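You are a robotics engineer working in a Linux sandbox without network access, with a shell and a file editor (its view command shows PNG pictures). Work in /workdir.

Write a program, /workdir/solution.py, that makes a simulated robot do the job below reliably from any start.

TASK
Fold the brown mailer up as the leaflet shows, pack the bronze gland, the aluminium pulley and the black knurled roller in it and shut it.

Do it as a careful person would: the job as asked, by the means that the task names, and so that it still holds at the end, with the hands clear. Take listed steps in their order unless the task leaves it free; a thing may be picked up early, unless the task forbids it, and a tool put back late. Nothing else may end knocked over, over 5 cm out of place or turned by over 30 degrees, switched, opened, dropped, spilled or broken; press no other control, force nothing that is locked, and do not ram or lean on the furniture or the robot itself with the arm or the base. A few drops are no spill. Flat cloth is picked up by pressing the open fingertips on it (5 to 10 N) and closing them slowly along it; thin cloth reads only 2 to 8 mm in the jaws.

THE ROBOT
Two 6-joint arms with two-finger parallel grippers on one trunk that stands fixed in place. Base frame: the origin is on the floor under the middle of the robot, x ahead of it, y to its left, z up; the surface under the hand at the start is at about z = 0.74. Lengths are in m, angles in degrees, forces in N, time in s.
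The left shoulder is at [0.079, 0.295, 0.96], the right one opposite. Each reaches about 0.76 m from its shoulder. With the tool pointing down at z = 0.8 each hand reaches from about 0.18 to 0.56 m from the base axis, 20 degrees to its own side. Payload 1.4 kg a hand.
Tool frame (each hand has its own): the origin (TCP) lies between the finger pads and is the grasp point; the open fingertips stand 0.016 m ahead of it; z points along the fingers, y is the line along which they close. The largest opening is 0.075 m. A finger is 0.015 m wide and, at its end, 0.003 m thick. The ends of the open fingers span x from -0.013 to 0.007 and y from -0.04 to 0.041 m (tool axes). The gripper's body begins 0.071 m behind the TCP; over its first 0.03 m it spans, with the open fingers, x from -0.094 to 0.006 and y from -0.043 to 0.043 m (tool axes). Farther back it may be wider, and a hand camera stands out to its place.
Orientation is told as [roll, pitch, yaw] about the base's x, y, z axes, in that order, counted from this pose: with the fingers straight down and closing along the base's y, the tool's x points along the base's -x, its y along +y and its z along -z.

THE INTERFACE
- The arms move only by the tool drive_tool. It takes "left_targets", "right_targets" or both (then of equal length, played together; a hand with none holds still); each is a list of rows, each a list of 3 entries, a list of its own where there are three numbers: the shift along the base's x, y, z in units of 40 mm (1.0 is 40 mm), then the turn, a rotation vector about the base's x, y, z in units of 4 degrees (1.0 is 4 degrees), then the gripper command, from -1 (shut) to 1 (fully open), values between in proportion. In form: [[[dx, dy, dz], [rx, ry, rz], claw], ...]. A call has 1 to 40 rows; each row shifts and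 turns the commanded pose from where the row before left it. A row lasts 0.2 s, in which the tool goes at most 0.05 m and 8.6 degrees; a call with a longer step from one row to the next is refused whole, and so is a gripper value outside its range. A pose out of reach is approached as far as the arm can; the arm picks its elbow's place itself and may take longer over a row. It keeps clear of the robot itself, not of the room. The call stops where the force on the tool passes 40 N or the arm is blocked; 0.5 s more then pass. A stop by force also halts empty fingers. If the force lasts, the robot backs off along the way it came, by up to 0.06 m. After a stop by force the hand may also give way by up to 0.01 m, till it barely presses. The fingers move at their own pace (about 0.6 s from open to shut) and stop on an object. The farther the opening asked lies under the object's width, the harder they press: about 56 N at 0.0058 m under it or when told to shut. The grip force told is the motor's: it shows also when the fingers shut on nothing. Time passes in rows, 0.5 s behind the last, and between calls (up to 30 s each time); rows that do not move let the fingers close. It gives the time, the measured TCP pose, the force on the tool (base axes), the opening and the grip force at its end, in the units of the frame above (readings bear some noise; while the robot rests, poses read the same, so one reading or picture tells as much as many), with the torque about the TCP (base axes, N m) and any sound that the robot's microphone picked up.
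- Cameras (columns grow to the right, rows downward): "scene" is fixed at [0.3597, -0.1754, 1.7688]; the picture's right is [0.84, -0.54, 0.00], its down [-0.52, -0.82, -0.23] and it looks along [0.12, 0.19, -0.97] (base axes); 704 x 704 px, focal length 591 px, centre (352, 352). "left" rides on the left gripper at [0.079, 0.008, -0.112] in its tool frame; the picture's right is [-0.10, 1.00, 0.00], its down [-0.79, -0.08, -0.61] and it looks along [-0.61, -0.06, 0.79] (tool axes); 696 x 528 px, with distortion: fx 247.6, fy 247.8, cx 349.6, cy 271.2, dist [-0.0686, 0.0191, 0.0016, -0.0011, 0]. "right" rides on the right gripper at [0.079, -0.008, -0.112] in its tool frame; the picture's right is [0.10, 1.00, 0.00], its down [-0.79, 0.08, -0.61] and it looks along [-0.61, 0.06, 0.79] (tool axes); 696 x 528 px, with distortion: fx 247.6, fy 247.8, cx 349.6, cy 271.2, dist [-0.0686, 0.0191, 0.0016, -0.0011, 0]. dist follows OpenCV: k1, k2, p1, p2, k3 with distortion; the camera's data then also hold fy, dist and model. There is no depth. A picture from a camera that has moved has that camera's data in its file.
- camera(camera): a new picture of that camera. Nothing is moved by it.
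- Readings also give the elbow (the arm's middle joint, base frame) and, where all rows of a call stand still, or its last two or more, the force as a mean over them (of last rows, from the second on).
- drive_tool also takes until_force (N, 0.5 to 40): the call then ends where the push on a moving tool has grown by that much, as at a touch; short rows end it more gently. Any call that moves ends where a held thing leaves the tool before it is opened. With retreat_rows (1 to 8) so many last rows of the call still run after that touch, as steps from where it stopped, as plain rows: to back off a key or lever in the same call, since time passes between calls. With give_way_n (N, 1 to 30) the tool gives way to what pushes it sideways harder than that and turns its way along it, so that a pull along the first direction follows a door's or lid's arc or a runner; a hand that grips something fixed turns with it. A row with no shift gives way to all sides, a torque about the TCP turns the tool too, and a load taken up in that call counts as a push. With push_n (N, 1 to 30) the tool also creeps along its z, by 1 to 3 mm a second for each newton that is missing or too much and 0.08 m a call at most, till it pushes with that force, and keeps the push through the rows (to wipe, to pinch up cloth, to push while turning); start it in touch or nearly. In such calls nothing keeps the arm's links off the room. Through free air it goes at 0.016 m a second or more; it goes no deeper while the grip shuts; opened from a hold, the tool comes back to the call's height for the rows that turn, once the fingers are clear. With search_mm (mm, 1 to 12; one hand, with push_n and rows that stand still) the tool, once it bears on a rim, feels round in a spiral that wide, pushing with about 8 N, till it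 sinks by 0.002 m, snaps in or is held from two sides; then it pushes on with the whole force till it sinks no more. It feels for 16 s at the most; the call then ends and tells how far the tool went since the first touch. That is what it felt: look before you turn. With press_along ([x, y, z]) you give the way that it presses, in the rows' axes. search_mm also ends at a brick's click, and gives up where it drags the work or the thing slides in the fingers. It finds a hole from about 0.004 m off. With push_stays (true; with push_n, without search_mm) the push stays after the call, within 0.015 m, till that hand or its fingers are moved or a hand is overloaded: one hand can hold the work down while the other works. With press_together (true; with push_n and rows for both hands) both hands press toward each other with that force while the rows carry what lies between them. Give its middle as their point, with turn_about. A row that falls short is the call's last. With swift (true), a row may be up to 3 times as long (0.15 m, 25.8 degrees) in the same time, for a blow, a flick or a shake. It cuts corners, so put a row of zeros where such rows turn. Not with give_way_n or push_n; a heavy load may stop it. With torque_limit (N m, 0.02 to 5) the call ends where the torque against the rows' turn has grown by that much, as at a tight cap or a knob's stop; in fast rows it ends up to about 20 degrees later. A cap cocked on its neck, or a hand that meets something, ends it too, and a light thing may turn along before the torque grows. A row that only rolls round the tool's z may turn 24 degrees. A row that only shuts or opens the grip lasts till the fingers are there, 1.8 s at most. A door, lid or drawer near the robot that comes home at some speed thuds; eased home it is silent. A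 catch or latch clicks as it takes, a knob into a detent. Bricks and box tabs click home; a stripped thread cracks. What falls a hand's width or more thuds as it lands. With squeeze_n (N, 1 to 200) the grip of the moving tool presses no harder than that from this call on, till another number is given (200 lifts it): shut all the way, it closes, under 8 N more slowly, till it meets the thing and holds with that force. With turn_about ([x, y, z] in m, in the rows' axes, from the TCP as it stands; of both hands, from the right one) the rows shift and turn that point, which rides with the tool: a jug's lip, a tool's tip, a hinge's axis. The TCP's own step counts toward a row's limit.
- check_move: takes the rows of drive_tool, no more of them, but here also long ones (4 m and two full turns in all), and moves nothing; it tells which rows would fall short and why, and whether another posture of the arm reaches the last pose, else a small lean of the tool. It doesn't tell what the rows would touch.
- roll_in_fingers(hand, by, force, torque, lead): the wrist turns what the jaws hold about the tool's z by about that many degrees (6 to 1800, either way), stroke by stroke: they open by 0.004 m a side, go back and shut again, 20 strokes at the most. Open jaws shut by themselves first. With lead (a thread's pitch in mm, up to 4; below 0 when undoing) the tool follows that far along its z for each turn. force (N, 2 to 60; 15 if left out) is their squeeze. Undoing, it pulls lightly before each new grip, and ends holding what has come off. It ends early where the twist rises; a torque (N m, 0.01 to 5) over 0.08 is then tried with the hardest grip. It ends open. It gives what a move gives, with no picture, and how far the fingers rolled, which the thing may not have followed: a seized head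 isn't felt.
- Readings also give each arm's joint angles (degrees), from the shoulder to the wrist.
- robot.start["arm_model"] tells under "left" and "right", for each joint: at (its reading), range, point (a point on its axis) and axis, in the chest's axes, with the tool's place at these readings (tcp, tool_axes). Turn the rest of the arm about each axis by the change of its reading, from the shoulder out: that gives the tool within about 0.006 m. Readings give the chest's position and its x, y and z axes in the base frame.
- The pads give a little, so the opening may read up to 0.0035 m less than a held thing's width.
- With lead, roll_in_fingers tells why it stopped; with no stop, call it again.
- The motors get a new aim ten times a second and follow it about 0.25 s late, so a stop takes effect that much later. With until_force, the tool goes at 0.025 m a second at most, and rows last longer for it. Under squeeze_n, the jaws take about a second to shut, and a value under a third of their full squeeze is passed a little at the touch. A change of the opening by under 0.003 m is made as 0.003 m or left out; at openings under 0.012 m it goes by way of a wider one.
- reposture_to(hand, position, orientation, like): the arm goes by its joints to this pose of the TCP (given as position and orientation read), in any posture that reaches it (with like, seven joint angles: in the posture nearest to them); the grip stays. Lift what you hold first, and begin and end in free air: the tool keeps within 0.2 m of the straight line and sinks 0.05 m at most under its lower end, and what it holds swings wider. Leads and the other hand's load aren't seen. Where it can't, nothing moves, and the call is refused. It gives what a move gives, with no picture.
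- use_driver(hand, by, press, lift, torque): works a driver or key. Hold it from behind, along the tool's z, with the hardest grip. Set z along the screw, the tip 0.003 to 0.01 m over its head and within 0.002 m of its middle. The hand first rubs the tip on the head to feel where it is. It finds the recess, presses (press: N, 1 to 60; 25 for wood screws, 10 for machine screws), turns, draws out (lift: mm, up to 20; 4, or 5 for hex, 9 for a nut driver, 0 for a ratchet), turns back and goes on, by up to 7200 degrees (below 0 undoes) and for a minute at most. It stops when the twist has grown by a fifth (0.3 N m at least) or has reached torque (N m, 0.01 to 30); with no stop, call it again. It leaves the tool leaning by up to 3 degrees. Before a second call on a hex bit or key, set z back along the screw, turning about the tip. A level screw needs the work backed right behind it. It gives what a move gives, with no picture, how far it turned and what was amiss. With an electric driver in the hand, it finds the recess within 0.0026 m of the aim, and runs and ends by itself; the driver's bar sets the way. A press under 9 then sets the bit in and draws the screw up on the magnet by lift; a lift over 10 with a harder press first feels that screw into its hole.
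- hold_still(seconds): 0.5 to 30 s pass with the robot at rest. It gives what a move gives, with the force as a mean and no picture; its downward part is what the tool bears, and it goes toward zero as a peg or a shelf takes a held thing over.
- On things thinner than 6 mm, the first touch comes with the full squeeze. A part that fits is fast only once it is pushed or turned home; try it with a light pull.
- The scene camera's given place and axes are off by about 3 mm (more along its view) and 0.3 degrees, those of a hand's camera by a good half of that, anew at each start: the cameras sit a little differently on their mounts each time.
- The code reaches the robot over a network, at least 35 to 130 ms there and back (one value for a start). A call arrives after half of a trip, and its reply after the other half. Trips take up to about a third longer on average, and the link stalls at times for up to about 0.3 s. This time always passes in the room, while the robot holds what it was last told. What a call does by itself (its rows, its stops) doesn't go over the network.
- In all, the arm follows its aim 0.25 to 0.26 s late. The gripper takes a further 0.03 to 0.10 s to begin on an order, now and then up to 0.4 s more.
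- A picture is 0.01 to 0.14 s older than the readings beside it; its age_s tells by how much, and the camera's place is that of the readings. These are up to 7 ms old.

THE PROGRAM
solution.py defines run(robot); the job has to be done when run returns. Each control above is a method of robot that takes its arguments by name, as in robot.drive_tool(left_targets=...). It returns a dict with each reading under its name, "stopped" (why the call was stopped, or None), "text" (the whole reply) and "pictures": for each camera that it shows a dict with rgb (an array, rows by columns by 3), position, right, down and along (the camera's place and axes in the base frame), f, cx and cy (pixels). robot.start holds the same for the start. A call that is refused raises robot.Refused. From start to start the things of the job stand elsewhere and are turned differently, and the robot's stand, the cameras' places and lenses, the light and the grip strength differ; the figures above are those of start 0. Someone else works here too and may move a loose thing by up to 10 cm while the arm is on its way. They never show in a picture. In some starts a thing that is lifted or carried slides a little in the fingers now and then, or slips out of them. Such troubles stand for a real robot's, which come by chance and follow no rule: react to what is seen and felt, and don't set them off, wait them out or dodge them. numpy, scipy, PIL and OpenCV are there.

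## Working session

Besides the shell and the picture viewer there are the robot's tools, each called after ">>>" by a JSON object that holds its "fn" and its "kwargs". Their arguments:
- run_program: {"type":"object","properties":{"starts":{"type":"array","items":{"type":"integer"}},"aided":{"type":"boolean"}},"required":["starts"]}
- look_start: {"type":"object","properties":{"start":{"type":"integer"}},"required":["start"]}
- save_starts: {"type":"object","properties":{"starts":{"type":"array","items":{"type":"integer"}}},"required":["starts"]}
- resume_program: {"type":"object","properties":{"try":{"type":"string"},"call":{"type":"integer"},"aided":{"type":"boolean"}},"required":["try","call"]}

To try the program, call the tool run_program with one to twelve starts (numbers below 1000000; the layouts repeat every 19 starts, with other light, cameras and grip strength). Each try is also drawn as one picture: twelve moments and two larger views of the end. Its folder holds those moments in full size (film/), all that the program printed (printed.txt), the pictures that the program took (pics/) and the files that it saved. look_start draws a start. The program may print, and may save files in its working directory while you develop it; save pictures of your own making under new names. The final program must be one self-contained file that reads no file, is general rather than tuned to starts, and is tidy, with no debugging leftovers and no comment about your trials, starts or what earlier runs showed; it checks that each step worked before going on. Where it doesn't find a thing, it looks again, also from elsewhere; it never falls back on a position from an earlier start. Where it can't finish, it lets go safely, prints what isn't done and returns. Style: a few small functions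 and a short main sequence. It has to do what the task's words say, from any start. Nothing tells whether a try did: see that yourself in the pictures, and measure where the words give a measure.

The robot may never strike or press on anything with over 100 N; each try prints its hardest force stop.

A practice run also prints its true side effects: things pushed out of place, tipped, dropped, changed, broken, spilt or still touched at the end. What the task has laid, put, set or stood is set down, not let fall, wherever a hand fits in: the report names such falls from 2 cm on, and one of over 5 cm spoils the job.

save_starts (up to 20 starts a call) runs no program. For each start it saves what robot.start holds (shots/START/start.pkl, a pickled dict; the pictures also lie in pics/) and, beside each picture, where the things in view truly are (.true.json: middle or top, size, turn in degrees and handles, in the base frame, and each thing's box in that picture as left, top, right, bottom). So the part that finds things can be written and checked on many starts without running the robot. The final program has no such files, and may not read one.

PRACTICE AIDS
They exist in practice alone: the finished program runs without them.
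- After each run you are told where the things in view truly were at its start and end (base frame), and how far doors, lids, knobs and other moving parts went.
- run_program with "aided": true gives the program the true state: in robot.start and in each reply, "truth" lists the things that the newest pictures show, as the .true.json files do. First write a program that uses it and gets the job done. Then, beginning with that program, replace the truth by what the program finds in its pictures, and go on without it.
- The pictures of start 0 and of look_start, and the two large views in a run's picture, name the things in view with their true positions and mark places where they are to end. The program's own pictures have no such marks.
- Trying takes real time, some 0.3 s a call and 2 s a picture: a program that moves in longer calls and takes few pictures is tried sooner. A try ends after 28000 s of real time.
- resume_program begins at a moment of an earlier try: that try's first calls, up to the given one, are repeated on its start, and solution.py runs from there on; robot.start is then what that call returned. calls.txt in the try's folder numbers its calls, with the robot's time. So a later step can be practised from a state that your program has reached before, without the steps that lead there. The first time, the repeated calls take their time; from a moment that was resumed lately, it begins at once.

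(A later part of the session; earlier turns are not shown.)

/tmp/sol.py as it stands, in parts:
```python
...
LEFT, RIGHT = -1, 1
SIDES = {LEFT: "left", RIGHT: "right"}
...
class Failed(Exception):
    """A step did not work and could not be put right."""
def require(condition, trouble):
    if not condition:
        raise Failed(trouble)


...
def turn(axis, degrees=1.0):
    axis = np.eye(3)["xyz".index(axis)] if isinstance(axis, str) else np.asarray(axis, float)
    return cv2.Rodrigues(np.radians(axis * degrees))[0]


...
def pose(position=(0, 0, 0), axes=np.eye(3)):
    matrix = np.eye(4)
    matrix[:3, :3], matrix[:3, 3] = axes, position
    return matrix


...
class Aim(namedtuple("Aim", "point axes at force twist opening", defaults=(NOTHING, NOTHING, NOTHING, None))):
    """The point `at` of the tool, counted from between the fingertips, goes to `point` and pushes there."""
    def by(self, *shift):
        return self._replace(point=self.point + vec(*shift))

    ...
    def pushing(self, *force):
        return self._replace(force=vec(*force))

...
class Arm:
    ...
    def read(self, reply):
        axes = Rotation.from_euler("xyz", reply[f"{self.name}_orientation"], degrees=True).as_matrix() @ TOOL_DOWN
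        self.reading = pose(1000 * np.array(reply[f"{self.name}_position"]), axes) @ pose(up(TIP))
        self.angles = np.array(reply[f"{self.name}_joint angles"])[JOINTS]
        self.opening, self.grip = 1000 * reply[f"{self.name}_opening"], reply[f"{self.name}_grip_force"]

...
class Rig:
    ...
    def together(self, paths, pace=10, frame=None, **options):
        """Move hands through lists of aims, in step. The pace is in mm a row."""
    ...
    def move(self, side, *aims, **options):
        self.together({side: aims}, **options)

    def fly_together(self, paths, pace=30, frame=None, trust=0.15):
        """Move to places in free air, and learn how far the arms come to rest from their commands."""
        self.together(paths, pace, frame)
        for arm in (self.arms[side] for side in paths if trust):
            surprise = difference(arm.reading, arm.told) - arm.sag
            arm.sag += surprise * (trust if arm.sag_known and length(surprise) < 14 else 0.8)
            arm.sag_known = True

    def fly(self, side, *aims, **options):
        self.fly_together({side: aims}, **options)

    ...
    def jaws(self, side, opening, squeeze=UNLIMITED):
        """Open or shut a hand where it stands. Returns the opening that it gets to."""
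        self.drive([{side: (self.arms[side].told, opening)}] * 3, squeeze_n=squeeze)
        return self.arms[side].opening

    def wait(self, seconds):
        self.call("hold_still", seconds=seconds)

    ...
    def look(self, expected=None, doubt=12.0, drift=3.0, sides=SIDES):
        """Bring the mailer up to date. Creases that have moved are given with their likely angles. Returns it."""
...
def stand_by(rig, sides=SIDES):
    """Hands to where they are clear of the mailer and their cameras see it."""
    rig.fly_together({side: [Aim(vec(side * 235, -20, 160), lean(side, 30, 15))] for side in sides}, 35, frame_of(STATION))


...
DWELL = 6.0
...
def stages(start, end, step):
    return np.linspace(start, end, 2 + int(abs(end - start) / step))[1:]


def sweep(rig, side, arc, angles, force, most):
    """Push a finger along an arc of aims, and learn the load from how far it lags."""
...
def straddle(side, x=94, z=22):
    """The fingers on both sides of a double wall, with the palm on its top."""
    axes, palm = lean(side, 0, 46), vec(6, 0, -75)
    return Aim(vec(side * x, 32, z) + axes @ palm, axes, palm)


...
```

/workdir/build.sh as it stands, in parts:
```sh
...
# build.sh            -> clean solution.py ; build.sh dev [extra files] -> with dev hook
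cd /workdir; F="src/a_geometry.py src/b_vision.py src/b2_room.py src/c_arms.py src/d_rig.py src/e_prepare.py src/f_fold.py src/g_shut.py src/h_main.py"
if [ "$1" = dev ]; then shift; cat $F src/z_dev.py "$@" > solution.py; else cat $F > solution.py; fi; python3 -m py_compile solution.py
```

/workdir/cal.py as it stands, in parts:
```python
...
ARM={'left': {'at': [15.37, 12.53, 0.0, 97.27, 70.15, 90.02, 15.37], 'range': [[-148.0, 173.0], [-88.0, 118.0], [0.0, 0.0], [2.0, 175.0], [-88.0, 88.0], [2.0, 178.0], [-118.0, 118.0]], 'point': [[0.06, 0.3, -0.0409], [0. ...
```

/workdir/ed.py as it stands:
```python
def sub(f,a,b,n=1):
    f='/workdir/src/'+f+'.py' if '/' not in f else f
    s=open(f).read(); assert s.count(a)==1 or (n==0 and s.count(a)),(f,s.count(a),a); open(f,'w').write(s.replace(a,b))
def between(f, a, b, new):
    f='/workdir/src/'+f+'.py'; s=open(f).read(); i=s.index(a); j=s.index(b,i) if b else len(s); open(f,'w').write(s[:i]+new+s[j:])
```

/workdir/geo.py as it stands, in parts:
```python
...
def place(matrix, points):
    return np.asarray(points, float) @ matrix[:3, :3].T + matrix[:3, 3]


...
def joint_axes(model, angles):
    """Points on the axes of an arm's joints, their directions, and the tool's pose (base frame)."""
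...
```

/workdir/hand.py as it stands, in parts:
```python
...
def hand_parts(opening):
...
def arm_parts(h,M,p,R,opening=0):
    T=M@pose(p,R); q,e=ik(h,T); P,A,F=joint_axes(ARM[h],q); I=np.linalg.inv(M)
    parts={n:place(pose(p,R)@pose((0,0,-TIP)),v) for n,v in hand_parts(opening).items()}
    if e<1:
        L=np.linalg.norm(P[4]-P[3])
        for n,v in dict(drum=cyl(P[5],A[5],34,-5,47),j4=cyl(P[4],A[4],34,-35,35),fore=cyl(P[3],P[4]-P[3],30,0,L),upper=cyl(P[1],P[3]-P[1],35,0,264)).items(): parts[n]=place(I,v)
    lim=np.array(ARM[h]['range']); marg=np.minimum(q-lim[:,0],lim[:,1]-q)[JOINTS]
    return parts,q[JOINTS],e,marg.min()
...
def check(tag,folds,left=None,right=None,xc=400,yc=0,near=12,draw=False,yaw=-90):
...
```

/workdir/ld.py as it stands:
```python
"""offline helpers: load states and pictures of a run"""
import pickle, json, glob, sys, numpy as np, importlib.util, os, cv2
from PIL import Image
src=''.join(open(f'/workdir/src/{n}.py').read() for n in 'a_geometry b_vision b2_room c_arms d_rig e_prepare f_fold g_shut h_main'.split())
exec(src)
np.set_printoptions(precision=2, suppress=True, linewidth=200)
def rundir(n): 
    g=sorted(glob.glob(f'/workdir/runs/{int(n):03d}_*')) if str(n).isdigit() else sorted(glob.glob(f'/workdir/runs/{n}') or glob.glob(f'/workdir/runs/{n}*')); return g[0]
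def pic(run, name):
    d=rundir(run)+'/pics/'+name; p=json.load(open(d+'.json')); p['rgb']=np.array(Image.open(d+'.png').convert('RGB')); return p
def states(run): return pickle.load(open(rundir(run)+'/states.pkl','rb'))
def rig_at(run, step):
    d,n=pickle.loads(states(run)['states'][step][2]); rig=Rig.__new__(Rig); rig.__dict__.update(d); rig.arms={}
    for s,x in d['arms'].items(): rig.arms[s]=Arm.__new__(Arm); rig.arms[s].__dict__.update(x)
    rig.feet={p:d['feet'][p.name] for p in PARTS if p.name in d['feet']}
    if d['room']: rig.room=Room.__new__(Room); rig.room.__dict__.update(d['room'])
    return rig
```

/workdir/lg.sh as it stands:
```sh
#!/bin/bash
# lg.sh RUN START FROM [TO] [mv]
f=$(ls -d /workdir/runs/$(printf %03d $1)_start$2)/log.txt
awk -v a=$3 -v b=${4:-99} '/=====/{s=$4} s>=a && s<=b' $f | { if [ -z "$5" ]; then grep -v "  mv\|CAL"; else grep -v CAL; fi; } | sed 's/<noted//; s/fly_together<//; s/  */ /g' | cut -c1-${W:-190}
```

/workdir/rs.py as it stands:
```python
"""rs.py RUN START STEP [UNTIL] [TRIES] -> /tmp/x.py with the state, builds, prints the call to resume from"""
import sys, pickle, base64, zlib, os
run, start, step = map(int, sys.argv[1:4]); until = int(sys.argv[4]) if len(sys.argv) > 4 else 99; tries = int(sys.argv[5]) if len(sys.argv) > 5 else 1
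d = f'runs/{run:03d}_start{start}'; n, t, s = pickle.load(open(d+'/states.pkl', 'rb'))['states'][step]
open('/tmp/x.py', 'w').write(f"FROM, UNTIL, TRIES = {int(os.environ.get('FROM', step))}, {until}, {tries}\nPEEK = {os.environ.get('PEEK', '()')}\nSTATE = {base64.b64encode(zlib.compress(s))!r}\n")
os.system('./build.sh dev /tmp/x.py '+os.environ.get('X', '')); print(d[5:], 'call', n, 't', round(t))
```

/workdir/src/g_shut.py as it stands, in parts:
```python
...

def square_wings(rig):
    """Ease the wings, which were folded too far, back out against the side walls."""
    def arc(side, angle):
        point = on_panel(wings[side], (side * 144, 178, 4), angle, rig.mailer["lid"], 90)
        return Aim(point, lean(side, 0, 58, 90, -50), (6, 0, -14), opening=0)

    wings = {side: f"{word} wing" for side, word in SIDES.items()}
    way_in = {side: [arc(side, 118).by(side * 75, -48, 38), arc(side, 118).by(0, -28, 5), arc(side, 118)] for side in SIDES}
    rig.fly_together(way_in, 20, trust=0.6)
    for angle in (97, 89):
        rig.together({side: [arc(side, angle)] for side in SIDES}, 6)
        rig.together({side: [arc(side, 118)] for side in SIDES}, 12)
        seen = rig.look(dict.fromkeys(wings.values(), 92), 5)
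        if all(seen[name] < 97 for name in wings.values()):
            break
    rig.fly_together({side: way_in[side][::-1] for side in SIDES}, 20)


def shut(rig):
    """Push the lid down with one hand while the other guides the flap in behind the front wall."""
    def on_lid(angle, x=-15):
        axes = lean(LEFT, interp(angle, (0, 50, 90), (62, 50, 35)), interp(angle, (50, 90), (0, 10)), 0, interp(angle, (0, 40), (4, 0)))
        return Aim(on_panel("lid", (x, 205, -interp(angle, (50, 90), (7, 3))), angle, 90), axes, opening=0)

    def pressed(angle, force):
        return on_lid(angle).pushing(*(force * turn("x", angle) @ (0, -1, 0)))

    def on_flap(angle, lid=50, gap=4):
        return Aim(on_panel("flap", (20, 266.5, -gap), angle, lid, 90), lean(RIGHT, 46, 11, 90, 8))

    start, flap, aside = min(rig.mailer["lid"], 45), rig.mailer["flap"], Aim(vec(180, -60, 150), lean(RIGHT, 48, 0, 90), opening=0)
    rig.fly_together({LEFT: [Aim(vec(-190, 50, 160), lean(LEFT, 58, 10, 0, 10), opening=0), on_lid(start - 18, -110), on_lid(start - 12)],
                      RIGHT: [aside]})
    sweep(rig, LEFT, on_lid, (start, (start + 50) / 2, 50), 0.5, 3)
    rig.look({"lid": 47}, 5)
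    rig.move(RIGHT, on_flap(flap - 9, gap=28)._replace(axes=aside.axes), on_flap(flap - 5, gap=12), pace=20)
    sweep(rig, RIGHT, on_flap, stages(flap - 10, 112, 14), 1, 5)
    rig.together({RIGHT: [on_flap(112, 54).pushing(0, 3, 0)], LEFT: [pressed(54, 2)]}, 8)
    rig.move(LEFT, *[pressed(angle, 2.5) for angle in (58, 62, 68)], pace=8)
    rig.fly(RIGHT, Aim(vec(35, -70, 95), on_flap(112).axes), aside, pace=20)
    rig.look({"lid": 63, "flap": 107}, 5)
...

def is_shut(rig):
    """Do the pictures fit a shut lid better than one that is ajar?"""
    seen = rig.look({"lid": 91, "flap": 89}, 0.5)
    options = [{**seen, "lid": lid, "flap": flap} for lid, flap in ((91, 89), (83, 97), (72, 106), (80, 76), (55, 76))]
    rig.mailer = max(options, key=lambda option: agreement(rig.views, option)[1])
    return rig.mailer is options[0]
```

```bash
cd /workdir && ./lg.sh 117 327 13 13 mv | cut -c1-200 | tail -32; grep -n "def seat_side_wall" -A48 src/f_fold.py
```

```text
[362 t512] LOOK lift_side_wall<close_side [391. 5.2 -90.3] [11. 2.2 -0.3] sh0.89 F=89 B=85 Fl=16 lbe=101 lfe=98 lw=-6(-4) ro=12 rt=10(7) ri=6 rbe=98 rfe=99 
[363 t517] mv move<lift_side_wall r [101.3 -5. 119.5] e[ 4.5 0.3 -2.3] 
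[367 t518] LOOK lift_side_wall<close_side [392.7 5.8 -90.4] [12.7 2.8 -0.4] sh0.92 F=89 B=85 Fl=16 lbe=101 lfe=98 lw=-6 ro=82 rt=8 ri=4(6) rbe=98 rfe=99 
[368 t521] mv move<roll_side_wall r [101. 2. 116.] e[ 0.3 1.1 -0.5] 
[369 t524] mv move<roll_side_wall r [66. 8.9 78. ] e[-3.4 -5.9 -0.6] F[-1. 0. -4.] a[-1.4 0.9 0.9] 
[370 t527] mv move<roll_side_wall r [53. 23.4 32. ] e[-3. -0.6 2.9] F[-2. 0. -2.] a[0. 0.9 0.6] 
[371 t529] jaws r 34 -> 33.5 1.5 
[372 t530] mv move<roll_side_wall r [ 82. -26.1 75.8] e[ 0.9 -2.1 -0.8] 
[373 t531] jaws r 21 -> 23.6 20.6 
[374 t532] mv move<roll_side_wall r [ 88.5 -26.1 75.8] e[-1.2 -0.8 -0.8] 
[375 t534] jaws r 0 -> 10.4 12.7 
[376 t535] mv move<seat_side_wall r [ 94. -26.1 74.8] e[-0.6 0.3 0.3] 
[377 t536] jaws r 14 -> 13.8 0.1 
[378 t537] jaws r 8.4 -> 8.8 19.5 
[379 t539] mv move<seat_side_wall r [ 94. -26.1 69.8] e[-0.3 -1.6 2.6] F[ 0. 0. -12.] a[ 0.3 -0.2 0.3] 
[380 t541] mv move<seat_side_wall r [ 94. -26.1 69.8] e[ 0.2 -3.2 0.5] F[ 0. 0. -20.] a[-0. -0.6 0.2] 
[381 t542] !! heard: click, click 
[381 t542] mv move<seat_side_wall r [ 94. -26.1 69.8] e[ 0.8 -5.1 -1.9] F[ 0. 0. -25.] a[-0.3 -0.9 0.2] 
[382 t543] !! stopped in row 1 (right hand): the force on the tool passed its limit at 40 N (the readings are from after the stop); the commanded pose is now the measured one 
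[382 t543] STOP ('left_position', [0.3251, 0.0403, 0.7997]) ('left_ft_force', [0.0, 0.0, 0.0]) ('left_opening', 0.0026) ('left_joint angles', [37.2, 20.7, 0.0, 129.4, 3.2, 62.8, -48.7]) ('ri
[382 t543] FAILED stopped in row 1 (right hand): the force on the tool passed its limit at 40 N (the readings are from after the stop); the commanded pose is now the measured one 
[382 t543] EXC stopped in row 1 (right hand): the force on the tool passed its limit at 40 N (the readings are from after the stop); the commanded pose is now the measured one 
[383 t544] mv move<let_go l [-38.1 -53.2 40.4] e[-7.1 1.9 -0.6] 
[384 t545] jaws l 47.6 -> 48.1 0.0 
[385 t548] mv fly l [-78.2 -53.7 177.3] e[-15.4 1.8 -6.6] 
[386 t548] mv move<let_go r [93.2 27.8 19.5] e[-0.7 -0.7 -0.3] 
[387 t550] jaws r 58.9 -> 58.7 0.1 
[388 t553] mv fly r [ 93. -22.2 169. ] e[ 1.3 -6.5 -7.9] 
[389 t555] mv stand_by l [-235. -20. 160.] e[-0.9 0.2 2.4] r [235. -20. 160.] e[-1.8 -0.4 1.7] 
[393 t557] LOOK attempt<run [393.2 3.5 -89.6] [13.2 0.5 -0.6] sh0.93 F=88 B=89 Fl=16 lbe=100 lfe=100 lw=-6(-4) ro=91(90) rt=88(93) ri=91(87) rbe=90 rfe=90 
[394 t558] mv stand_by l [-235. -20. 160.] e[-0.8 0.2 1.4] r [235. -20. 160.] e[-1.6 -0.3 1.7] 
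[398 t559] LOOK close_side [393.2 3.3 -89.6] [13.2 0.3 -0.6] sh0.93 F=88 B=89 Fl=16 lbe=100 lfe=100 lw=-6(-4) ro=91(90) rt=84(93) ri=92(87) rbe=90 rfe=90 
386:def seat_side_wall(rig, side):
387-    """Squeeze the double wall, ease the grip and press on its top till the tabs click into the floor, then home."""
388-    for eased in (8.4, 9.4, 7.6, 9.0, 8.0):
389-        rig.jaws(side, 0, 30)
390-        rig.move(side, straddle(side, z=27), pace=8)
391-        rig.jaws(side, 14)
392-        rig.jaws(side, eased, 30)
393-        for force in (12, 20, 25):
394-            rig.move(side, straddle(side).pushing(0, 0, -force), pace=8)
395-            if rig.clicks >= 2:
396-                rig.jaws(side, 14)
397-                rig.move(side, straddle(side).pushing(0, 0, -20), pace=8)
398-                return
399-        rig.move(side, straddle(side, z=28), pace=15)
400-        rig.jaws(side, 20)
401-
402-
403-def leave_side_wall(rig, side):
404-    rig.move(side, straddle(side, z=27), pace=25)
405-    rig.jaws(side, 50)
406-    rig.fly(side, straddle(side).by(0, -20, 78), pace=20)
407-
408-
409-def close_side(rig, side):
410-    """Raise one side wall, roll it in over the ears and lock it. A wall that was rolled before is only looked at."""
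411-    word, first = SIDES[side], f"{SIDES[-side]} inner" not in rig.locked
412-    closed = {**side_wall(side, 90, 90, 90), f"{word} back ear": 90, f"{word} front ear": 90}
413-    if rig.mailer[f"{word} inner"] < 45:
414-        if first:
415-            set_back_upright(rig, side, 85, 90.7)
416-        lift_side_wall(rig, side)
417-        rig.mailer, rig.clicks = {**rig.mailer, **closed}, 0
418-        roll_side_wall(rig, side)
419-        seat_side_wall(rig, side)
420-        leave_side_wall(rig, side)
421-        if first:
422-            let_go_upward(rig, -side, 30)
423-        else:
424-            leave_side_wall(rig, -side)
425-    stand_by(rig)
426-    seen = rig.look({**side_wall(side, 90, 90, 90), "front": 90, "back": 90}, 5, drift=5)
427-    require(rig.clicks or abs(seen[f"{word} outer"] - 90) < 3, f"the {word} wall did not lock")
428-    rig.mailer = {**rig.mailer, **closed}
429-    rig.locked |= set(closed)
```

```bash
cd /workdir && ./lg.sh 117 320 10 10 mv | cut -c1-330 | grep -B4 -A6 -i "blocked"; grep -n "def fold_back" -A40 src/f_fold.py
```

```text
[225 t310] ===== 10 fold the back wall 
[228 t310] LOOK fold_back [382. -3.4 -92.2] [ 2. 5.6 -0.2] sh0.90 F=81 B=42 Fl=18 
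[229 t313] mv fly r [185. 0. 7.] e[2.3 3.4 1. ] 
[230 t315] mv move<hold_down r [185. 0. 3.] e[ 7.4 1.6 -2.9] F[ 0. 0. -20.] a[ 0.2 -2. 0.1] 
[231 t319] !! stopped in row 17 (left hand): the arm was blocked (hand on something outside); the commanded pose is now the measured one 
[231 t319] STOP ('left_position', [0.5436, 0.0932, 0.8209]) ('left_ft_force', [1.3, -0.6, -0.2]) ('left_opening', 0.0) ('left_joint angles', [5.6, 72.4, 0.0, 51.4, 42.0, 24.9, 25.9]) ('right
[231 t319] FAILED stopped in row 17 (left hand): the arm was blocked (hand on something outside); the commanded pose is now the measured one 
[231 t319] EXC stopped in row 17 (left hand): the arm was blocked (hand on something outside); the commanded pose is now the measured one 
[232 t320] mv move<let_go l [-86.1 161.4 66.9] e[-1.3 0.2 -0.4] 
[233 t321] jaws l 0 -> 0.0 43.8 
[234 t323] mv fly l [-148.2 158.2 152.1] e[-3.3 0.3 -0.1] 
[235 t324] mv move<let_go r [190.3 -0.2 3.4] e[-1.5 -1.5 0.5] 
[236 t325] jaws r 0 -> 0.0 44.0 
[237 t328] mv fly r [229.2 0.2 178.2] e[-4. -0.6 -4.3] 
218:def fold_back(rig):
219-    """Fold the back wall over so far that it will stay upright."""
220-    def arc(angle):
221-        point = (-55, 54 + interp(angle, (95, 125), (110, 56)), interp(angle, (95, 125), (-8, -3)))
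222-        axes = lean(LEFT, interp(angle, (95, 130, 170), (62, 30, 20)), interp(angle, (75, 90), (-14, 0)), interp(angle, (95, 135), (0, 80)),
223-                    interp(angle, (45, 75, 90, 120, 170), (5, -4, -8, -25, -10)))
224-        return Aim(on_panel("back", point, angle), axes, opening=0)
225-
226-    def beside(angle):
227-        return Aim(arc(angle).point + (-110, 0, 20), lean(LEFT, 62, swing=15), opening=0)
228-
229-    start = min(rig.look()["back"], 90) - 8
230-    hold_down(rig, RIGHT, Aim(vec(185, 0, CARD), lean(RIGHT, 35)), 20)
231-    rig.move(LEFT, beside(start), *map(arc, [start, *stages(start, 100, 16), 110, 120, 130, 138]), pace=20)
232-    target = press_over(rig, LEFT, arc, "back", fold_for(93))
233-    rig.wait(DWELL + 4)
234-    rig.fly(LEFT, arc(target), *map(arc, stages(target, 76, 10)), beside(76), pace=25)
235-    back_away(rig, RIGHT, 70)
236-    stand_by(rig)
237-    seen = rig.look({"back": 92, "front": 68, "flap": 20, **dict.fromkeys(ears("back"), -30)}, drift=5)
238-    require(seen["back"] > 80, "the back wall does not stay up")
239-
240-
241-def set_back_upright(rig, side, least, most):
242-    """Nudge the back wall toward just short of upright, till its angle is within bounds."""
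243-    extra = 0.0
244-    for _ in range(5):
245-        angle = rig.mailer["back"]
246-        if least < angle < most:
247-            return
248-        way = np.sign(88 - angle)
249-
250-        def arc(at, x=60):
251-            axes = lean(side, 62, swing=interp(at, (45, 100), (15, -5))) if way > 0 else lean(side, 30, 56)
252-            return Aim(on_panel("back", (side * x, 204, -5 * way), at), axes, opening=0)
253-
254-        clear = angle - 12 * way
255-        rig.fly(side, arc(clear, 200), arc(clear))
256-        for _ in range(3):
257-            rig.move(side, arc(88 + way * (extra - 1.5)).pushing(0, -0.7 * way, 0), pace=8)
258-            rig.move(side, arc(88 - 14 * way), pace=15)
--
280:def fold_back_ear(rig, side, target):
281-    name, wall = f"{SIDES[side]} back ear", min(rig.mailer["back"], 90)
282-
283-    def arc(angle):
284-        point = (side * interp(angle, (120, 170), (136, 132)), interp(angle, (0, 40, 90), (65, 67, 78)), -4)
285-        axes = lean(side, interp(angle, (120, 170), (60, 52)), swing=interp(angle, (0, 90, 140, 175), (0, 5, 30, 55)))
286-        return Aim(on_panel(name, point, angle, interp(angle, (30, 90, 140), (wall, min(wall, 89), 78))), axes)
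287-
288-    way_in = ((220, 20, 100), (190, 116, 50), (113, 116, 16), (116, 88, 13))
289-    rig.fly(side, *[Aim(vec(side * x, y, z), arc(0).axes, opening=0) for x, y, z in way_in], pace=25, trust=0)
290-    sweep(rig, side, arc, stages(-45, target, 19), 2, 5)
291-    rig.wait(DWELL)
292-    rig.fly(side, *map(arc, stages(target, 75, 20)), arc(75).by(side * 50, -10, 60), pace=25)
293-    return rig.look({name: rest_after(target), "back": 82})[name]
294-
295-
296-def fold_front_ear(rig, side, target, opening=55):
297-    name, wall = f"{SIDES[side]} front ear", rig.mailer["front"]
298-
299-    def arc(angle):
300-        axes = lean(side, 40, 0, 90, interp(angle, (0, 90), (15, 0)))
301-        return Aim(on_panel(name, (side * 133, -85, -4), angle, wall), axes, (0, -side * (opening / 2 + 1), 0), opening=opening)
302-
303-    start = min(rig.mailer[name], 85) - 25
304-    rig.fly(side, arc(start).by(side * 40, 0, 100), arc(start).by(0, 0, 70), arc(start))
305-    sweep(rig, side, arc, stages(start, target, 22), 1.5, 5)
306-    rig.wait(DWELL)
307-    rig.fly(side, *map(arc, stages(target, 72, 20)), arc(72).by(0, 0, 70), pace=25)
308-    return rig.look({name: rest_after(target)})[name]
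309-
310-
311-def fold_ears(rig, side):
312-    """Fold both ears of one side in, while the other hand holds the front wall. Ears drag on a wall that leans in."""
313-    folds = {f"{SIDES[side]} back ear": fold_back_ear, f"{SIDES[side]} front ear": fold_front_ear}
314-    set_back_upright(rig, -side, 55, 95)
315-    hold_by_front(rig, -side, 84)
316-    for name, fold in folds.items():
317-        target = fold_for(98)
318-        for _ in range(3):
319-            if rig.mailer[name] < 87:
320-                target = min(176, target + max(0, 98 - fold(rig, side, target)) / KEPT_SHARE)
```

```bash
cd /workdir && grep -n "STOP" runs/117_start320/*.txt | cut -c1-900; ./lg.sh 117 320 7 10 mv | grep -E "LOOK|=====" | cut -c1-170; ls runs/117_start320/film; ./lg.sh 117 320 10 10 mv | cut -c1-170 | sed -n 14,40p
```

```text
runs/117_start320/log.txt:182:[231 t319]   STOP ('left_position', [0.5436, 0.0932, 0.8209]) ('left_ft_force', [1.3, -0.6, -0.2]) ('left_opening', 0.0) ('left_joint angles', [5.6, 72.4, 0.0, 51.4, 42.0, 24.9, 25.9]) ('right_position', [0.3744, -0.2053, 0.7577]) ('right_ft_force', [-0.2, 0.2, 0.7]) ('right_opening', 0.0) ('right_joint angles', [-0.1, 41.1, 0.0, 111.9, 27.0, 55.3, 1.1]) stopped in row 17 (left hand): the arm was blocked (hand on something outside); the commanded pose is now the measured one 
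runs/117_start320/log.txt:349:[449 t638]   STOP ('left_position', [0.4204, 0.0803, 0.7734]) ('left_ft_force', [0.3, -1.9, -0.5]) ('left_opening', 0.0213) ('left_joint angles', [38.2, 31.2, 0.0, 126.8, -16.3, 114.7, 28.8]) ('right_position', [0.4186, -0.1018, 0.7668]) ('right_ft_force', [-1.0, -1.0, 3.3]) ('right_opening', 0.009) ('right_joint angles', [36.5, 31.3, 0.0, 128.7, -17.3, 115.5, 25.9]) stopped in row 2 (left hand): the held thing left the tool; the commanded pose is now the measured one 
[143 t188] ===== 7 raise the back wall 
[146 t188] LOOK raise_back [ 398.2 -50.6 -161.5] [ 0.2 4.4 -0.5] sh0.94 Fl=26 
[164 t229] LOOK raise_back [ 399.4 -50.5 -160.8] [0.4 5.5 0.2] sh0.92 B=50 Fl=17 
[164 t229] ===== 8 fold the front wall 
[167 t229] LOOK fold_front [ 399.3 -50.5 -160.8] [0.3 5.5 0.2] sh0.92 B=50 Fl=17 
[182 t252] LOOK pinch_front<fold_front [ 398.5 -49.9 -160.9] [0.5 4.1 0.1] sh0.92 F=24 B=49 Fl=18 
[206 t285] LOOK fold_front [ 398.4 -50.4 -161.3] [ 0.4 5.6 -0.3] sh0.93 F=83 B=49 Fl=17 
[212 t292] LOOK fold_front [ 399.3 -51.6 -161.3] [ 1.3 4.4 -0.3] sh0.95 F=83 B=49 Fl=17 
[212 t292] ===== 9 turn the mailer back 
[225 t310] LOOK carry [382.1 -3.5 -92.2] [ 2.1 5.5 -0.2] sh0.90 F=81 B=42 Fl=18 
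[225 t310] ===== 10 fold the back wall 
[228 t310] LOOK fold_back [382. -3.4 -92.2] [ 2. 5.6 -0.2] sh0.90 F=81 B=42 Fl=18 
[242 t331] LOOK attempt<run [379.5 -3.4 -91.5] [ 1.5 5.6 -0.5] sh0.91 F=81 B=48 Fl=18 
[245 t331] LOOK fold_back [379.6 -3.4 -91.5] [ 1.6 5.6 -0.5] sh0.91 F=81 B=48 Fl=18 
[263 t374] LOOK fold_back [379.2 -4.1 -91.6] [ 1.2 4.9 -0.6] sh0.90 F=65 B=98 Fl=18 lbe=-39 rbe=-39 
00_0s.png
01_80s.png
02_200s.png
03_328s.png
04_421s.png
05_520s.png
06_619s.png
07_667s.png
08_749s.png
09_812s.png
10_894s.png
11_943s.png
[237 t328] mv fly r [229.2 0.2 178.2] e[-4. -0.6 -4.3] 
[238 t330] mv stand_by l [-235. -20. 160.] e[-0.3 0.7 1.9] r [235. -20. 160.] e[ 1.3 -0.2 3. ] 
[242 t331] LOOK attempt<run [379.5 -3.4 -91.5] [ 1.5 5.6 -0.5] sh0.91 F=81 B=48 Fl=18 
[245 t331] LOOK fold_back [379.6 -3.4 -91.5] [ 1.6 5.6 -0.5] sh0.91 F=81 B=48 Fl=18 
[246 t334] mv fly r [185. 0. 7.] e[1.9 1.8 4.4] 
[247 t336] mv move<hold_down r [185. 0. 3.] e[ 8. -0.8 -2.8] F[ 0. 0. -20.] a[ 0.6 -2.9 0.5] 
[248 t344] mv move<fold_back l [-55. 14.4 41.2] e[ 3.1 -4.2 12.6] 
[249 t346] mv move<press_over l [-55. 14.4 41.2] e[ 1.9 -4.1 4.9] F[ 0. -1.2 -5. ] a[-1. -1.1 -0.3] 
[250 t347] mv move<press_over l [-55. 12.8 39.5] e[ 0.6 -4.4 2.4] F[ 0. -2.5 -10. ] a[-1. -1. -0.5] 
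[251 t348] mv move<press_over l [-55. 10.2 36.5] e[ 0.5 -4.8 1.7] F[ 0. -3.8 -15. ] a[-1. -1.1 -1. ] 
[252 t349] mv move<press_over l [-55. 7.5 32.9] e[-0.5 -6.4 0.7] F[ 0. -5. -20.] a[-1.7 -0.7 -0.8] 
[253 t350] mv move<press_over l [-55. 4.6 28.1] e[-0.6 -5.4 3.1] F[ 0. -5.7 -22.7] a[-1.4 -0.9 -0.8] 
[254 t351] mv move<press_over l [-55. 3.4 25.7] e[-0.9 -5.8 2.8] F[ 0. -6. -24.2] a[-1.4 -0.6 -0.5] 
[255 t352] mv move<press_over l [-55. 3.4 25.8] e[ 0.6 -4. 4.2] F[ 0. -4.4 -18. ] a[-0.9 -0.7 -0.6] 
[257 t369] mv fly l [-165. 88.4 126.3] e[ 0.9 -1.7 -1.8] 
[258 t371] mv fly r [230.3 -1.2 59.5] e[-1.4 -3.7 0.2] 
[259 t372] mv stand_by l [-235. -20. 160.] e[-0.7 2.6 0.6] r [235. -20. 160.] e[ 0.5 -0.7 0. ] 
[263 t374] LOOK fold_back [379.2 -4.1 -91.6] [ 1.2 4.9 -0.6] sh0.90 F=65 B=98 Fl=18 lbe=-39 rbe=-39 
```

```bash
cd /workdir && python3 - <<'E'
import sys,glob,os
from PIL import Image, ImageDraw
d='/workdir/runs/117_start320'
F=sorted((int(os.path.basename(f).split('_')[0]),f) for f in glob.glob(d+'/pics/*.png') if '/000_' not in f)
C=[int(l.split()[0]) for l in open(d+'/calls.txt') if 'camera' in l]
m={c:f for c,(j,f) in zip(C[::-1],F[::-1])}
a=Image.open(m[226]).convert('RGB'); b=Image.open(d+'/film/03_328s.png').convert('RGB').resize((704,704))
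im=Image.new('RGB',(1408,704)); im.paste(a,(0,0)); im.paste(b,(704,0)); im.save('/workdir/v/a.png')
E
cat > /tmp/w3.py <<'E'
import sys; sys.path.insert(0,'/workdir')
import hand as H, numpy as np
from geo import *
m=H.ARM['left']; q=np.array([5.6, 72.4, 0.0, 51.4, 42.0, 24.9, 25.9])
P,A,F=joint_axes(m,q); print(P.round(),F.round(2))
for n,v in H.hand_parts(0).items():
    w=place(F,v); print(n,w.min(0).round(),w.max(0).round())
print(m['range'])
E
python3 /tmp/w3.py
```

```text
[[  60.  300.  919.]
 [  80.  298.  960.]
 [  80.  298.  960.]
 [ 330.  273. 1040.]
 [ 566.  250.  953.]
 [ 622.  245.  891.]
 [ 585.  216.  867.]] [[ -1.  -0.   0. 543.]
 [ -0.   0.  -1.  93.]
 [  0.  -1.  -0. 821.]
 [  0.   0.   0.   1.]]
f0- [538.  77. 813.] [562.  95. 826.]
f1- [537.  91. 818.] [586. 115. 839.]
f2- [537. 107. 822.] [615. 136. 856.]
f3- [537. 121. 826.] [637. 151. 871.]
f4- [536. 131. 829.] [638. 166. 878.]
f0+ [537.  78. 812.] [561.  97. 822.]
f1+ [535.  93. 813.] [584. 119. 830.]
f2+ [533. 111. 808.] [612. 144. 838.]
f3+ [531. 129. 802.] [631. 163. 844.]
f4+ [531. 143. 802.] [633. 178. 851.]
body [528. 139. 794.] [643. 211. 904.]
motor [555. 177. 829.] [614. 291. 921.]
cam [440. 173. 860.] [476. 216. 907.]
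stick [466. 190. 857.] [563. 214. 894.]
[[-148.0, 173.0], [-88.0, 118.0], [0.0, 0.0], [2.0, 175.0], [-88.0, 88.0], [2.0, 178.0], [-118.0, 118.0]]
```

View /workdir/v/a.png

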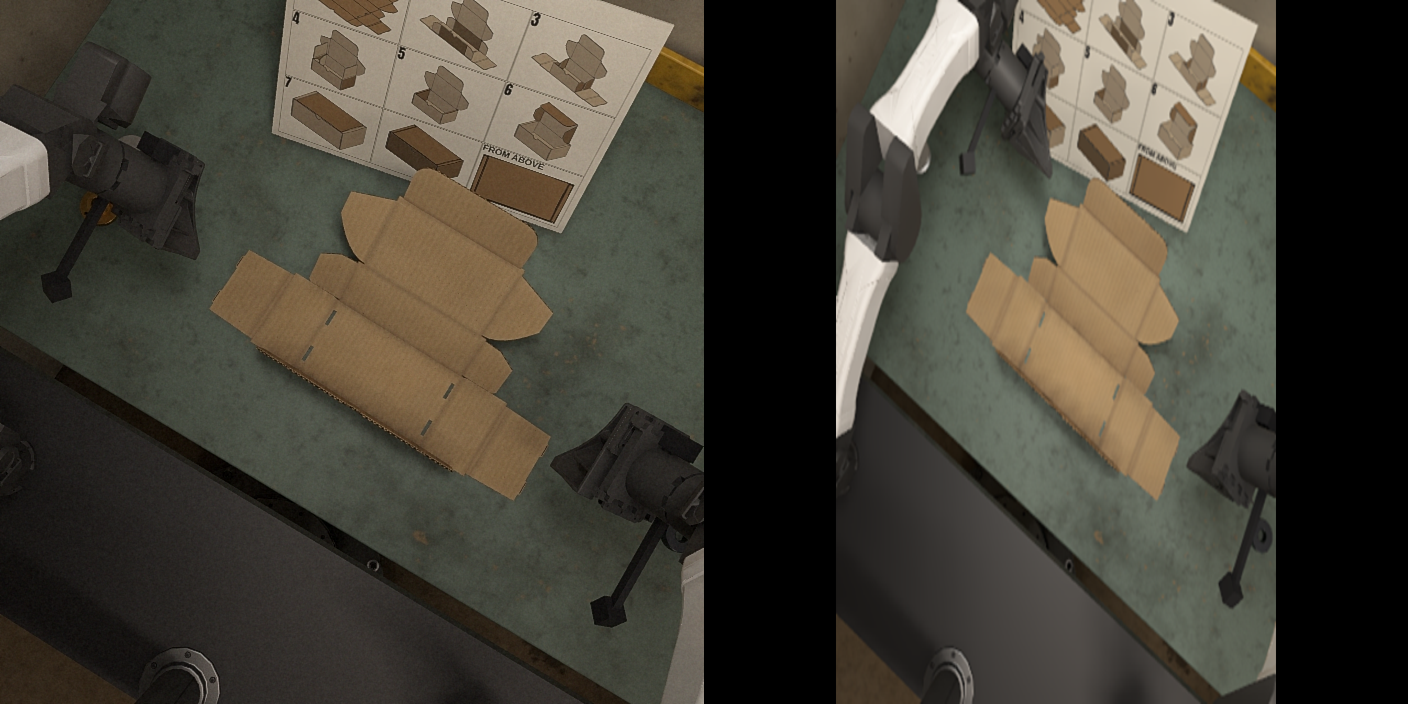

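```bash
cd /workdir && cat src/b2_room.py | head -120; grep -n "STATION\|rig.station\|leaflet\|rig.room" src/*.py | grep -v "^src/b2" | cut -c1-190
```

```text
# ---------------------------------------------------------------- the parts and the free room

Part = namedtuple("Part", "name radius rim_height is_brown")
PARTS = [Part("bronze gland", 27, 7, True), Part("aluminium pulley", 25, 17, False), Part("black knurled roller", 21, 17, False)]
COLUMN_RADIUS = 125.0
COMPASS = np.array([turn("z", angle)[:, 0] for angle in range(0, 360, 12)])


def grid(xs, ys, height=0.0):
    return np.stack([*np.meshgrid(xs, ys, indexing="ij"), np.full((len(xs), len(ys)), TABLE_Z + height)], -1)


def grid_around(centre, reach, spacing, height=0.0):
    steps = np.arange(-reach, reach + 0.01, spacing)
    return grid(centre[0] + steps, centre[1] + steps, height).reshape(-1, 3)


def part_scores(view, part, feet, span):
    """How much the picture looks like a part standing at each of some places."""
    far_side = (feet - view.pose[:3, 3]) @ COMPASS.T > 0
    rim = feet[:, None] + part.radius * COMPASS + far_side[..., None] * up(part.rim_height)
    logs = np.log(blur(view.colour, 0.7) + 0.1)
    pixels = [view.project(rim + offset * COMPASS) for offset in (-span, span, 2.5 * span)]
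    inside, outside, beyond = (sample(logs, p) for p in pixels)
    step, clutter = (np.linalg.norm(d + 2 * (d - d.mean(-1, keepdims=True)), axis=-1) for d in (inside - outside, outside - beyond))
    contrast = np.maximum(step - 0.5 * clutter, 0)
    brown = sample(view.brown, view.project(feet[:, None] + 0.8 * part.radius * COMPASS + up(part.rim_height))).mean(1)
    weakest = np.sort(contrast / (contrast + 0.15), axis=1)[:, :18]
    return weakest.mean(1) * (1 - 0.5 * np.abs(brown - part.is_brown))


def find_part(view, part, feet):
    """The place among some where the view shows a part best, and how well."""
    feet = feet[view.shows(feet + up(10))]
    if not len(feet):
        return None, 0.0
    rough = part_scores(view, part, feet, 4.0)
    near = np.vstack([grid_around(foot, 3, 1, foot[2] - TABLE_Z) for foot in feet[np.argsort(rough)[-12:]]])
    scores = part_scores(view, part, near, 2.0)
    return near[scores.argmax()], scores.max()


def find_parts(views, feet, least=0.56, parts=PARTS):
    """Where the views show parts, among some places. Each place goes to the part that fits it best."""
    sightings = [(part, *find_part(view, part, feet)) for view in views for part in parts]
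    found = {}
    for part, foot, score in sorted(sightings, key=lambda sighting: -sighting[2]):
        if score > least and part not in found and all(length(foot - other) > 30 for other in found.values()):
            found[part] = foot
    return found


class Room:
    """Where the table begins, and how far it is free of other things at each y."""

    def __init__(self, views, mailer, feet):
        xs, self.ys = np.arange(100, 900, 4.0), np.arange(-440, 441, 4.0)
        cells = grid(xs, self.ys)
        points = cells.reshape(-1, 3)
        shown, table = np.zeros((2, len(xs), len(self.ys)), bool)
        for view in views:
            red, green, blue = np.moveaxis(sample(blur(view.colour, 1.5), view.project(cells)), 2, 0)
            in_sight = view.shows(points).reshape(shown.shape)
            shown |= in_sight
            table |= in_sight & (2 * green > 0.965 * (red + blue)) & (red < 1.15 * blue)
        known = meets(views[0].pose[:3, 3], points, PANEL_SOLIDS @ np.linalg.inv(panel_poses(mailer)), 2).any(0)
        for foot in feet:
            known |= np.linalg.norm(points - foot, axis=1) < 40
        other = ndimage.binary_opening(shown & ~table & ~known.reshape(table.shape), np.ones((6, 6)))
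        other[xs < 480], other[-1] = False, True
        self.limits = ndimage.minimum_filter1d(xs[other.argmax(0)], 9)
        self.near_edge = xs[ndimage.binary_opening(table, np.ones((5, 9))).any(1).argmax()]

    def fitted(self, mailer):
        """The mailer moved along x till it is clear of the things at the back and of the robot's column."""
        x, y, z = outline(mailer).T
        behind = (interp(y, self.ys, self.limits) + 0.2 * (z - TABLE_Z) - x).min() - 18
        ahead = (np.sqrt(np.maximum(COLUMN_RADIUS ** 2 - y ** 2, 0)) - x)[np.abs(y) < COLUMN_RADIUS].max(initial=-np.inf)
        return {**mailer, "x": mailer["x"] + max(min(behind, 0), ahead)}
src/e_prepare.py:5:STATION = {"x": 392.0, "y": 0.0, "yaw": -90.0}
src/e_prepare.py:30:    rig.fly_together({side: [Aim(vec(side * 235, -20, 160), lean(side, 30, 15))] for side in sides}, 35, frame_of(STATION))
src/e_prepare.py:67:        rig.fly_together({side: [Aim(vec(side * x, y, z), lean(side, *attitude))] for side in SIDES}, 35, frame_of(STATION))
src/e_prepare.py:189:    goal, now = rig.room.fitted({**rig.mailer, **goal}), rig.mailer
src/e_prepare.py:200:    return [frame_of(rig.mailer)] + [frame_of(rig.room.fitted({**rig.mailer, **stage})) for stage in stages]
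src/e_prepare.py:216:    usable = {side: np.flatnonzero(((tracks[..., 0] > max(255, rig.room.near_edge + 20)) & (abs(reach[side] - 395) < 165)).all(1))
src/e_prepare.py:222:        axes = [turn("z", STATION["yaw"]) @ lean(side, 20, back, 90) for back in interp(reach[side][spot], (400, 560), (0, 24))]
src/e_prepare.py:255:    rig.room = Room([first, rig.views[0]], rig.mailer, rig.feet.values())
src/e_prepare.py:263:        way = way_to(rig, {"x": STATION["x"], "y": -45.0 * side, "yaw": -90.0 - 72 * side})
src/f_fold.py:204:        way = way_to(rig, {**STATION, "x": STATION["x"] - 18})
src/f_fold.py:274:    frames = frames_along(rig, way_to(rig, STATION))
src/h_main.py:13:    if rig.mailer["back"] < 20 or abs(wrap(rig.mailer["yaw"] - STATION["yaw"])) < 30:
src/z_dev.py:69:        if d['room']: rig.room = Room.__new__(Room); rig.room.__dict__.update(d['room'])
src/z_dev.py:72:        d = {**rig.__dict__, 'robot': None, 'views': [], 'arms': {s: a.__dict__ for s, a in rig.arms.items()}, 'room': rig.room and rig.room.__dict__, 'feet': {p.name: f for 
src/z_dev.py:80:        if i == 5 and rig.room: log('ROOM edge', rig.room.near_edge, 'limit', rig.room.limits[[50, 80, 110, 140, 170]])
```

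```bash
cd /workdir && for r in 117_start320 117_start328 117_start330 117_start331 117_start326 113_start311 113_start317; do grep -h ROOM runs/$r/log.txt; grep -h "LOOK carry" runs/$r/log.txt | cut -c1-120; done; sed -n 195,217p src/f_fold.py; cat > /tmp/w4.py <<'E'
import sys; sys.path.insert(0,'/workdir')
import hand as H
ns={}; exec(open('/workdir/ld.py').read(),ns)
lean,on_panel,vec,np,interp=ns['lean'],ns['on_panel'],ns['vec'],ns['np'],ns['interp']
LEFT=-1
def arc0(angle):
    point = (-55, 54 + interp(angle, (95, 125), (110, 56)), interp(angle, (95, 125), (-8, -3)))
    axes = lean(LEFT, interp(angle, (95, 130, 170), (62, 30, 20)), interp(angle, (75, 90), (-14, 0)), interp(angle, (95, 135), (0, 80)),
                interp(angle, (45, 75, 90, 120, 170), (5, -4, -8, -25, -10)))
    return on_panel("back", point, angle), axes
def ext(p,R,xc=380):
    M=H.pose((xc,0,740),H.turn('z',-90)); parts,q,e,m=H.arm_parts('left',M,p,R,0)
    return {k:(round(v[:,1].max()),round(v[v[:,1].argmax(),0]),round(v[v[:,1].argmax(),2])) for k,v in parts.items() if k in('body','drum','j4','motor')}
for back in (42,50):
  st=back-8
  f=H.F(F=81,B=back,Fl=18)
  p,R=arc0(st); pb,Rb=p+(-110,0,20),lean(LEFT,62,swing=15)
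  for t in (0,.33,.66,1):
    from scipy.spatial.transform import Rotation as Ro, Slerp
    Rt=Slerp([0,1],Ro.from_matrix([Rb,R]))(t).as_matrix(); pt=pb*(1-t)+p*t
    H.check(f'{back} {t} {pt.round()} {ext(pt,Rt)}',f,left=(pt,Rt,0),xc=380,near=15)
E
python3 /tmp/w4.py
```

```text
[122 t157] ROOM edge 180.0 limit [896. 668. 648. 624. 604.] 
[225 t310] LOOK carry<noted [382.1  -3.5 -92.2] [ 2.1  5.5 -0.2]  sh0.90 F=81 B=42 Fl=18 
[104 t139] ROOM edge 180.0 limit [896. 660. 656. 652. 648.] 
[210 t297] LOOK carry<noted [382.2   6.1 -88.8] [-0.8  1.1  0.2]  sh0.90 F=82 B=42 Fl=19 
[222 t314] LOOK carry<noted [381.8   5.4 -88.9] [-1.2  0.4  0.1]  sh0.92 F=80 B=41 Fl=19 
[107 t134] ROOM edge 176.0 limit [648. 664. 684. 828. 896.] 
[212 t285] LOOK carry<noted [378.8   5.8 -89.1] [-4.2  0.8 -0.1]  sh0.89 F=80 B=43 Fl=18 
[134 t165] ROOM edge 180.0 limit [896. 720. 692. 664. 644.] 
[235 t318] LOOK carry<noted [379.    0.5 -89.6] [ 4.  -4.5  0.4]  sh0.92 F=80 B=48 Fl=18 
[126 t166] ROOM edge 236.0 limit [896. 764. 736. 708. 772.] 
[227 t326] LOOK carry<noted [379.9   0.  -89.8] [ 6.9 -3.   0.2]  sh0.89 F=77 B=44 Fl=18 
[105 t137] ROOM edge 180.0 limit [652. 668. 688. 896. 896.] 
[206 t290] LOOK carry<noted [381.9   5.2 -88.3] [-2.1 -0.8 -0.3]  sh0.90 F=81 B=42 Fl=18 
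[122 t155] ROOM edge 176.0 limit [780. 636. 656. 684. 712.] 
[248 t329] LOOK carry<noted [380.3  -6.6 -91.1] [-3.7 -1.6 -0.1]  sh0.88 F=79 B=40 Fl=21 
    here = rig.here(side)
    rig.move(side, here, pace=25)
    rig.jaws(side, opening)
    rig.fly(side, here.by(0, 0, height), pace=20)


def carry(rig):
    """Take the mailer by its front wall and bring it to the station, with the lid away from the robot."""
    for _ in range(4):
        way = way_to(rig, {**STATION, "x": STATION["x"] - 18})
        if arrived(way, 10, 4):
            return
        side = working_side(rig)
        grip_front(rig, side, 15, x=25, out=8)
        frames, here = frames_along(rig, way), rig.here(side)
        rig.move(side, *[here.carried(np.linalg.inv(frames[0]) @ frame) for frame in frames[1:]], pace=20)
        expect_at(rig, frames[-1])
        let_go_upward(rig, side, 36, 70)
        stand_by(rig)
        rig.look({"front": rig.mailer["front"]}, 6, drift=12)
    raise Failed("the mailer does not follow the hand")


42 0 [-165.  150.   76.] {'body': (226, -243, 157), 'motor': (194, -282, 134), 'drum': (243, -327, 161), 'j4': (161, -297, 239)} L: lw/f0+=13
42 0.33 [-129.  150.   70.] {'body': (237, -203, 143), 'motor': (205, -244, 121), 'drum': (259, -306, 147), 'j4': (178, -331, 232)} L: lw/f1-=-4
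42 0.66 [-92. 150.  63.] {'body': (246, -163, 128), 'motor': (215, -205, 108), 'drum': (275, -262, 132), 'j4': (199, -293, 202)} L: lid/f0-=8 lw/f2-=-7
42 1 [-55. 150.  56.] {'body': (256, -147, 125), 'motor': (229, -252, 139), 'drum': (291, -235, 127), 'j4': (221, -253, 192)} L: lid/f2-=-2 lw/body=-13
50 0 [-165.  141.   89.] {'body': (217, -243, 170), 'motor': (185, -282, 146), 'drum': (235, -327, 174), 'j4': (152, -297, 252)} L: lw/f0-=12
50 0.33 [-129.  141.   83.] {'body': (228, -203, 156), 'motor': (196, -244, 134), 'drum': (251, -306, 160), 'j4': (169, -331, 245)} L: lw/f1-=-3
50 0.66 [-92. 141.  76.] {'body': (238, -163, 141), 'motor': (206, -205, 121), 'drum': (267, -262, 145), 'j4': (190, -293, 215)} L: lid/f0-=9 lw/f3-=-7
50 1 [-55. 141.  69.] {'body': (248, -147, 138), 'motor': (220, -252, 152), 'drum': (282, -234, 141), 'j4': (212, -253, 205)} L: lid/f2-=-0 lw/body=-10
```

```bash
cd /workdir && cp -r src src_bak_c17a && python3 - <<'E'
from ed import *
sub('f_fold','STATION["x"] - 18})','STATION["x"] - 26})')
sub('f_fold','point = (-55, 54 + interp(angle, (95, 125), (110, 56)), interp','point = (-55, 54 + interp(angle, (35, 60, 95, 125), (96, 110, 110, 56)), interp')
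sub('f_fold','''            if rig.clicks >= 2:
                rig.jaws(side, 14)
                rig.move(side, straddle(side).pushing(0, 0, -20), pace=8)''','''            if rig.clicks >= 2:
                rig.move(side, straddle(side).pushing(0, 0, -8), pace=15)
                rig.jaws(side, 14)
                rig.move(side, straddle(side).pushing(0, 0, -19), pace=8)''')
src=open('src/g_shut.py').read()
a=src.index('def square_wings'); b=src.index('def is_shut(rig)')
new='''def square_wings(rig):
    """Ease the wings, which were folded too far, back out till they stand nearly square to the lid."""
    def arc(side, angle):
        point = on_panel(wings[side], (side * 144, 178, 4), angle, rig.mailer["lid"], 90)
        return Aim(point, lean(side, 0, 58, 90, -50), (6, 0, -14), opening=0)

    wings = {side: f"{word} wing" for side, word in SIDES.items()}
    outside, sides = {side: arc(side, 118).by(side * 75, -48, 38) for side in SIDES}, SIDES
    rig.fly_together({side: [outside[side], arc(side, 118).by(0, -28, 5)] for side in SIDES}, 20, trust=0.6)
    for angle in (101, 96):
        if sides:
            rig.together({side: [arc(side, 118).by(0, -3, 0), arc(side, angle)] for side in sides}, 7)
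            rig.together({side: [arc(side, angle).by(-8 * side, -27, 5)] for side in sides}, 12)
            seen = rig.look({wings[side]: 96 for side in sides}, 6)
            sides = [side for side in sides if seen[wings[side]] > 98]
    rig.fly_together({side: [outside[side]] for side in SIDES}, 20)


def on_lid(angle, x=-15):
    """The left fingertip on the outside of the lid."""
    axes = lean(LEFT, interp(angle, (0, 50, 90), (62, 50, 35)), interp(angle, (50, 90), (0, 10)), 0, interp(angle, (0, 40), (4, 0)))
    return Aim(on_panel("lid", (x, 205, -interp(angle, (50, 90), (7, 3))), angle, 90), axes, opening=0)


def pressing_lid(angle, force):
    return on_lid(angle).pushing(*(force * turn("x", angle) @ (0, -1, 0)))


def lower_lid(rig):
    """Push the lid down as far as lets the flap pass over the front wall. The mailer may slide before the finger."""
    for _ in range(3):
        start = min(rig.mailer["lid"], 45)
        sweep(rig, LEFT, on_lid, (start, (start + 50) / 2, 50), 0.5, 3)
        if rig.look({"lid": 47}, 5, drift=8)["lid"] > 43.5:
            return
    raise Failed("the lid does not go down")


def tuck_flap(rig, aside):
    """Guide the flap in behind the front wall with the right hand, while the left pushes the lid on."""
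    def on_flap(angle, lid=50, gap=4):
        return Aim(on_panel("flap", (20, 266.5, -gap), angle, lid, 90), lean(RIGHT, 46, 11, 90, 8))

    flap = rig.mailer["flap"]
    rig.move(RIGHT, on_flap(flap - 9, gap=28)._replace(axes=aside.axes), on_flap(flap - 5, gap=12), pace=20)
    sweep(rig, RIGHT, on_flap, stages(flap - 10, 112, 14), 1, 5)
    rig.together({RIGHT: [on_flap(112, 54).pushing(0, 3, 0)], LEFT: [pressing_lid(54, 2)]}, 8)
    rig.move(LEFT, *[pressing_lid(angle, 2.5) for angle in (58, 62, 68)], pace=8)
    rig.fly(RIGHT, Aim(vec(35, -70, 95), on_flap(112).axes), aside, pace=20)
    require(rig.look({"lid": 63, "flap": 107}, 5)["flap"] > 92, "the flap does not go in behind the front wall")


def shut(rig):
    start, aside = min(rig.mailer["lid"], 45), Aim(vec(180, -60, 150), lean(RIGHT, 48, 0, 90), opening=0)
    rig.fly_together({LEFT: [Aim(vec(-190, 50, 160), lean(LEFT, 58, 10, 0, 10), opening=0), on_lid(start - 18, -110), on_lid(start - 12)],
                      RIGHT: [aside]})
    if rig.mailer["lid"] < 65:
        lower_lid(rig)
        tuck_flap(rig, aside)
    rig.move(LEFT, *[pressing_lid(angle, 4) for angle in (68, 75, 83, 90)], pressing_lid(90, 12), pace=8)
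    rig.wait(DWELL)
    rig.fly(LEFT, on_lid(90), on_lid(90).by(-15, 0, 60), pace=20)
    stand_by(rig)
    rig.wait(DWELL)
    require(is_shut(rig), "the lid does not stay shut")


'''
open('src/g_shut.py','w').write(src[:a]+new+src[b:])
E
grep -n "def on_lid\|def arc\b" src/*.py | head -3; PEEK="(20,)" python3 rs.py 117 330 20 20 3
```

```text
src/f_fold.py:104:    def arc(angle, flap, load=0.0):
src/f_fold.py:144:    def arc(angle, radius=None):
src/f_fold.py:220:    def arc(angle):
117_start330 call 598 t 836
```

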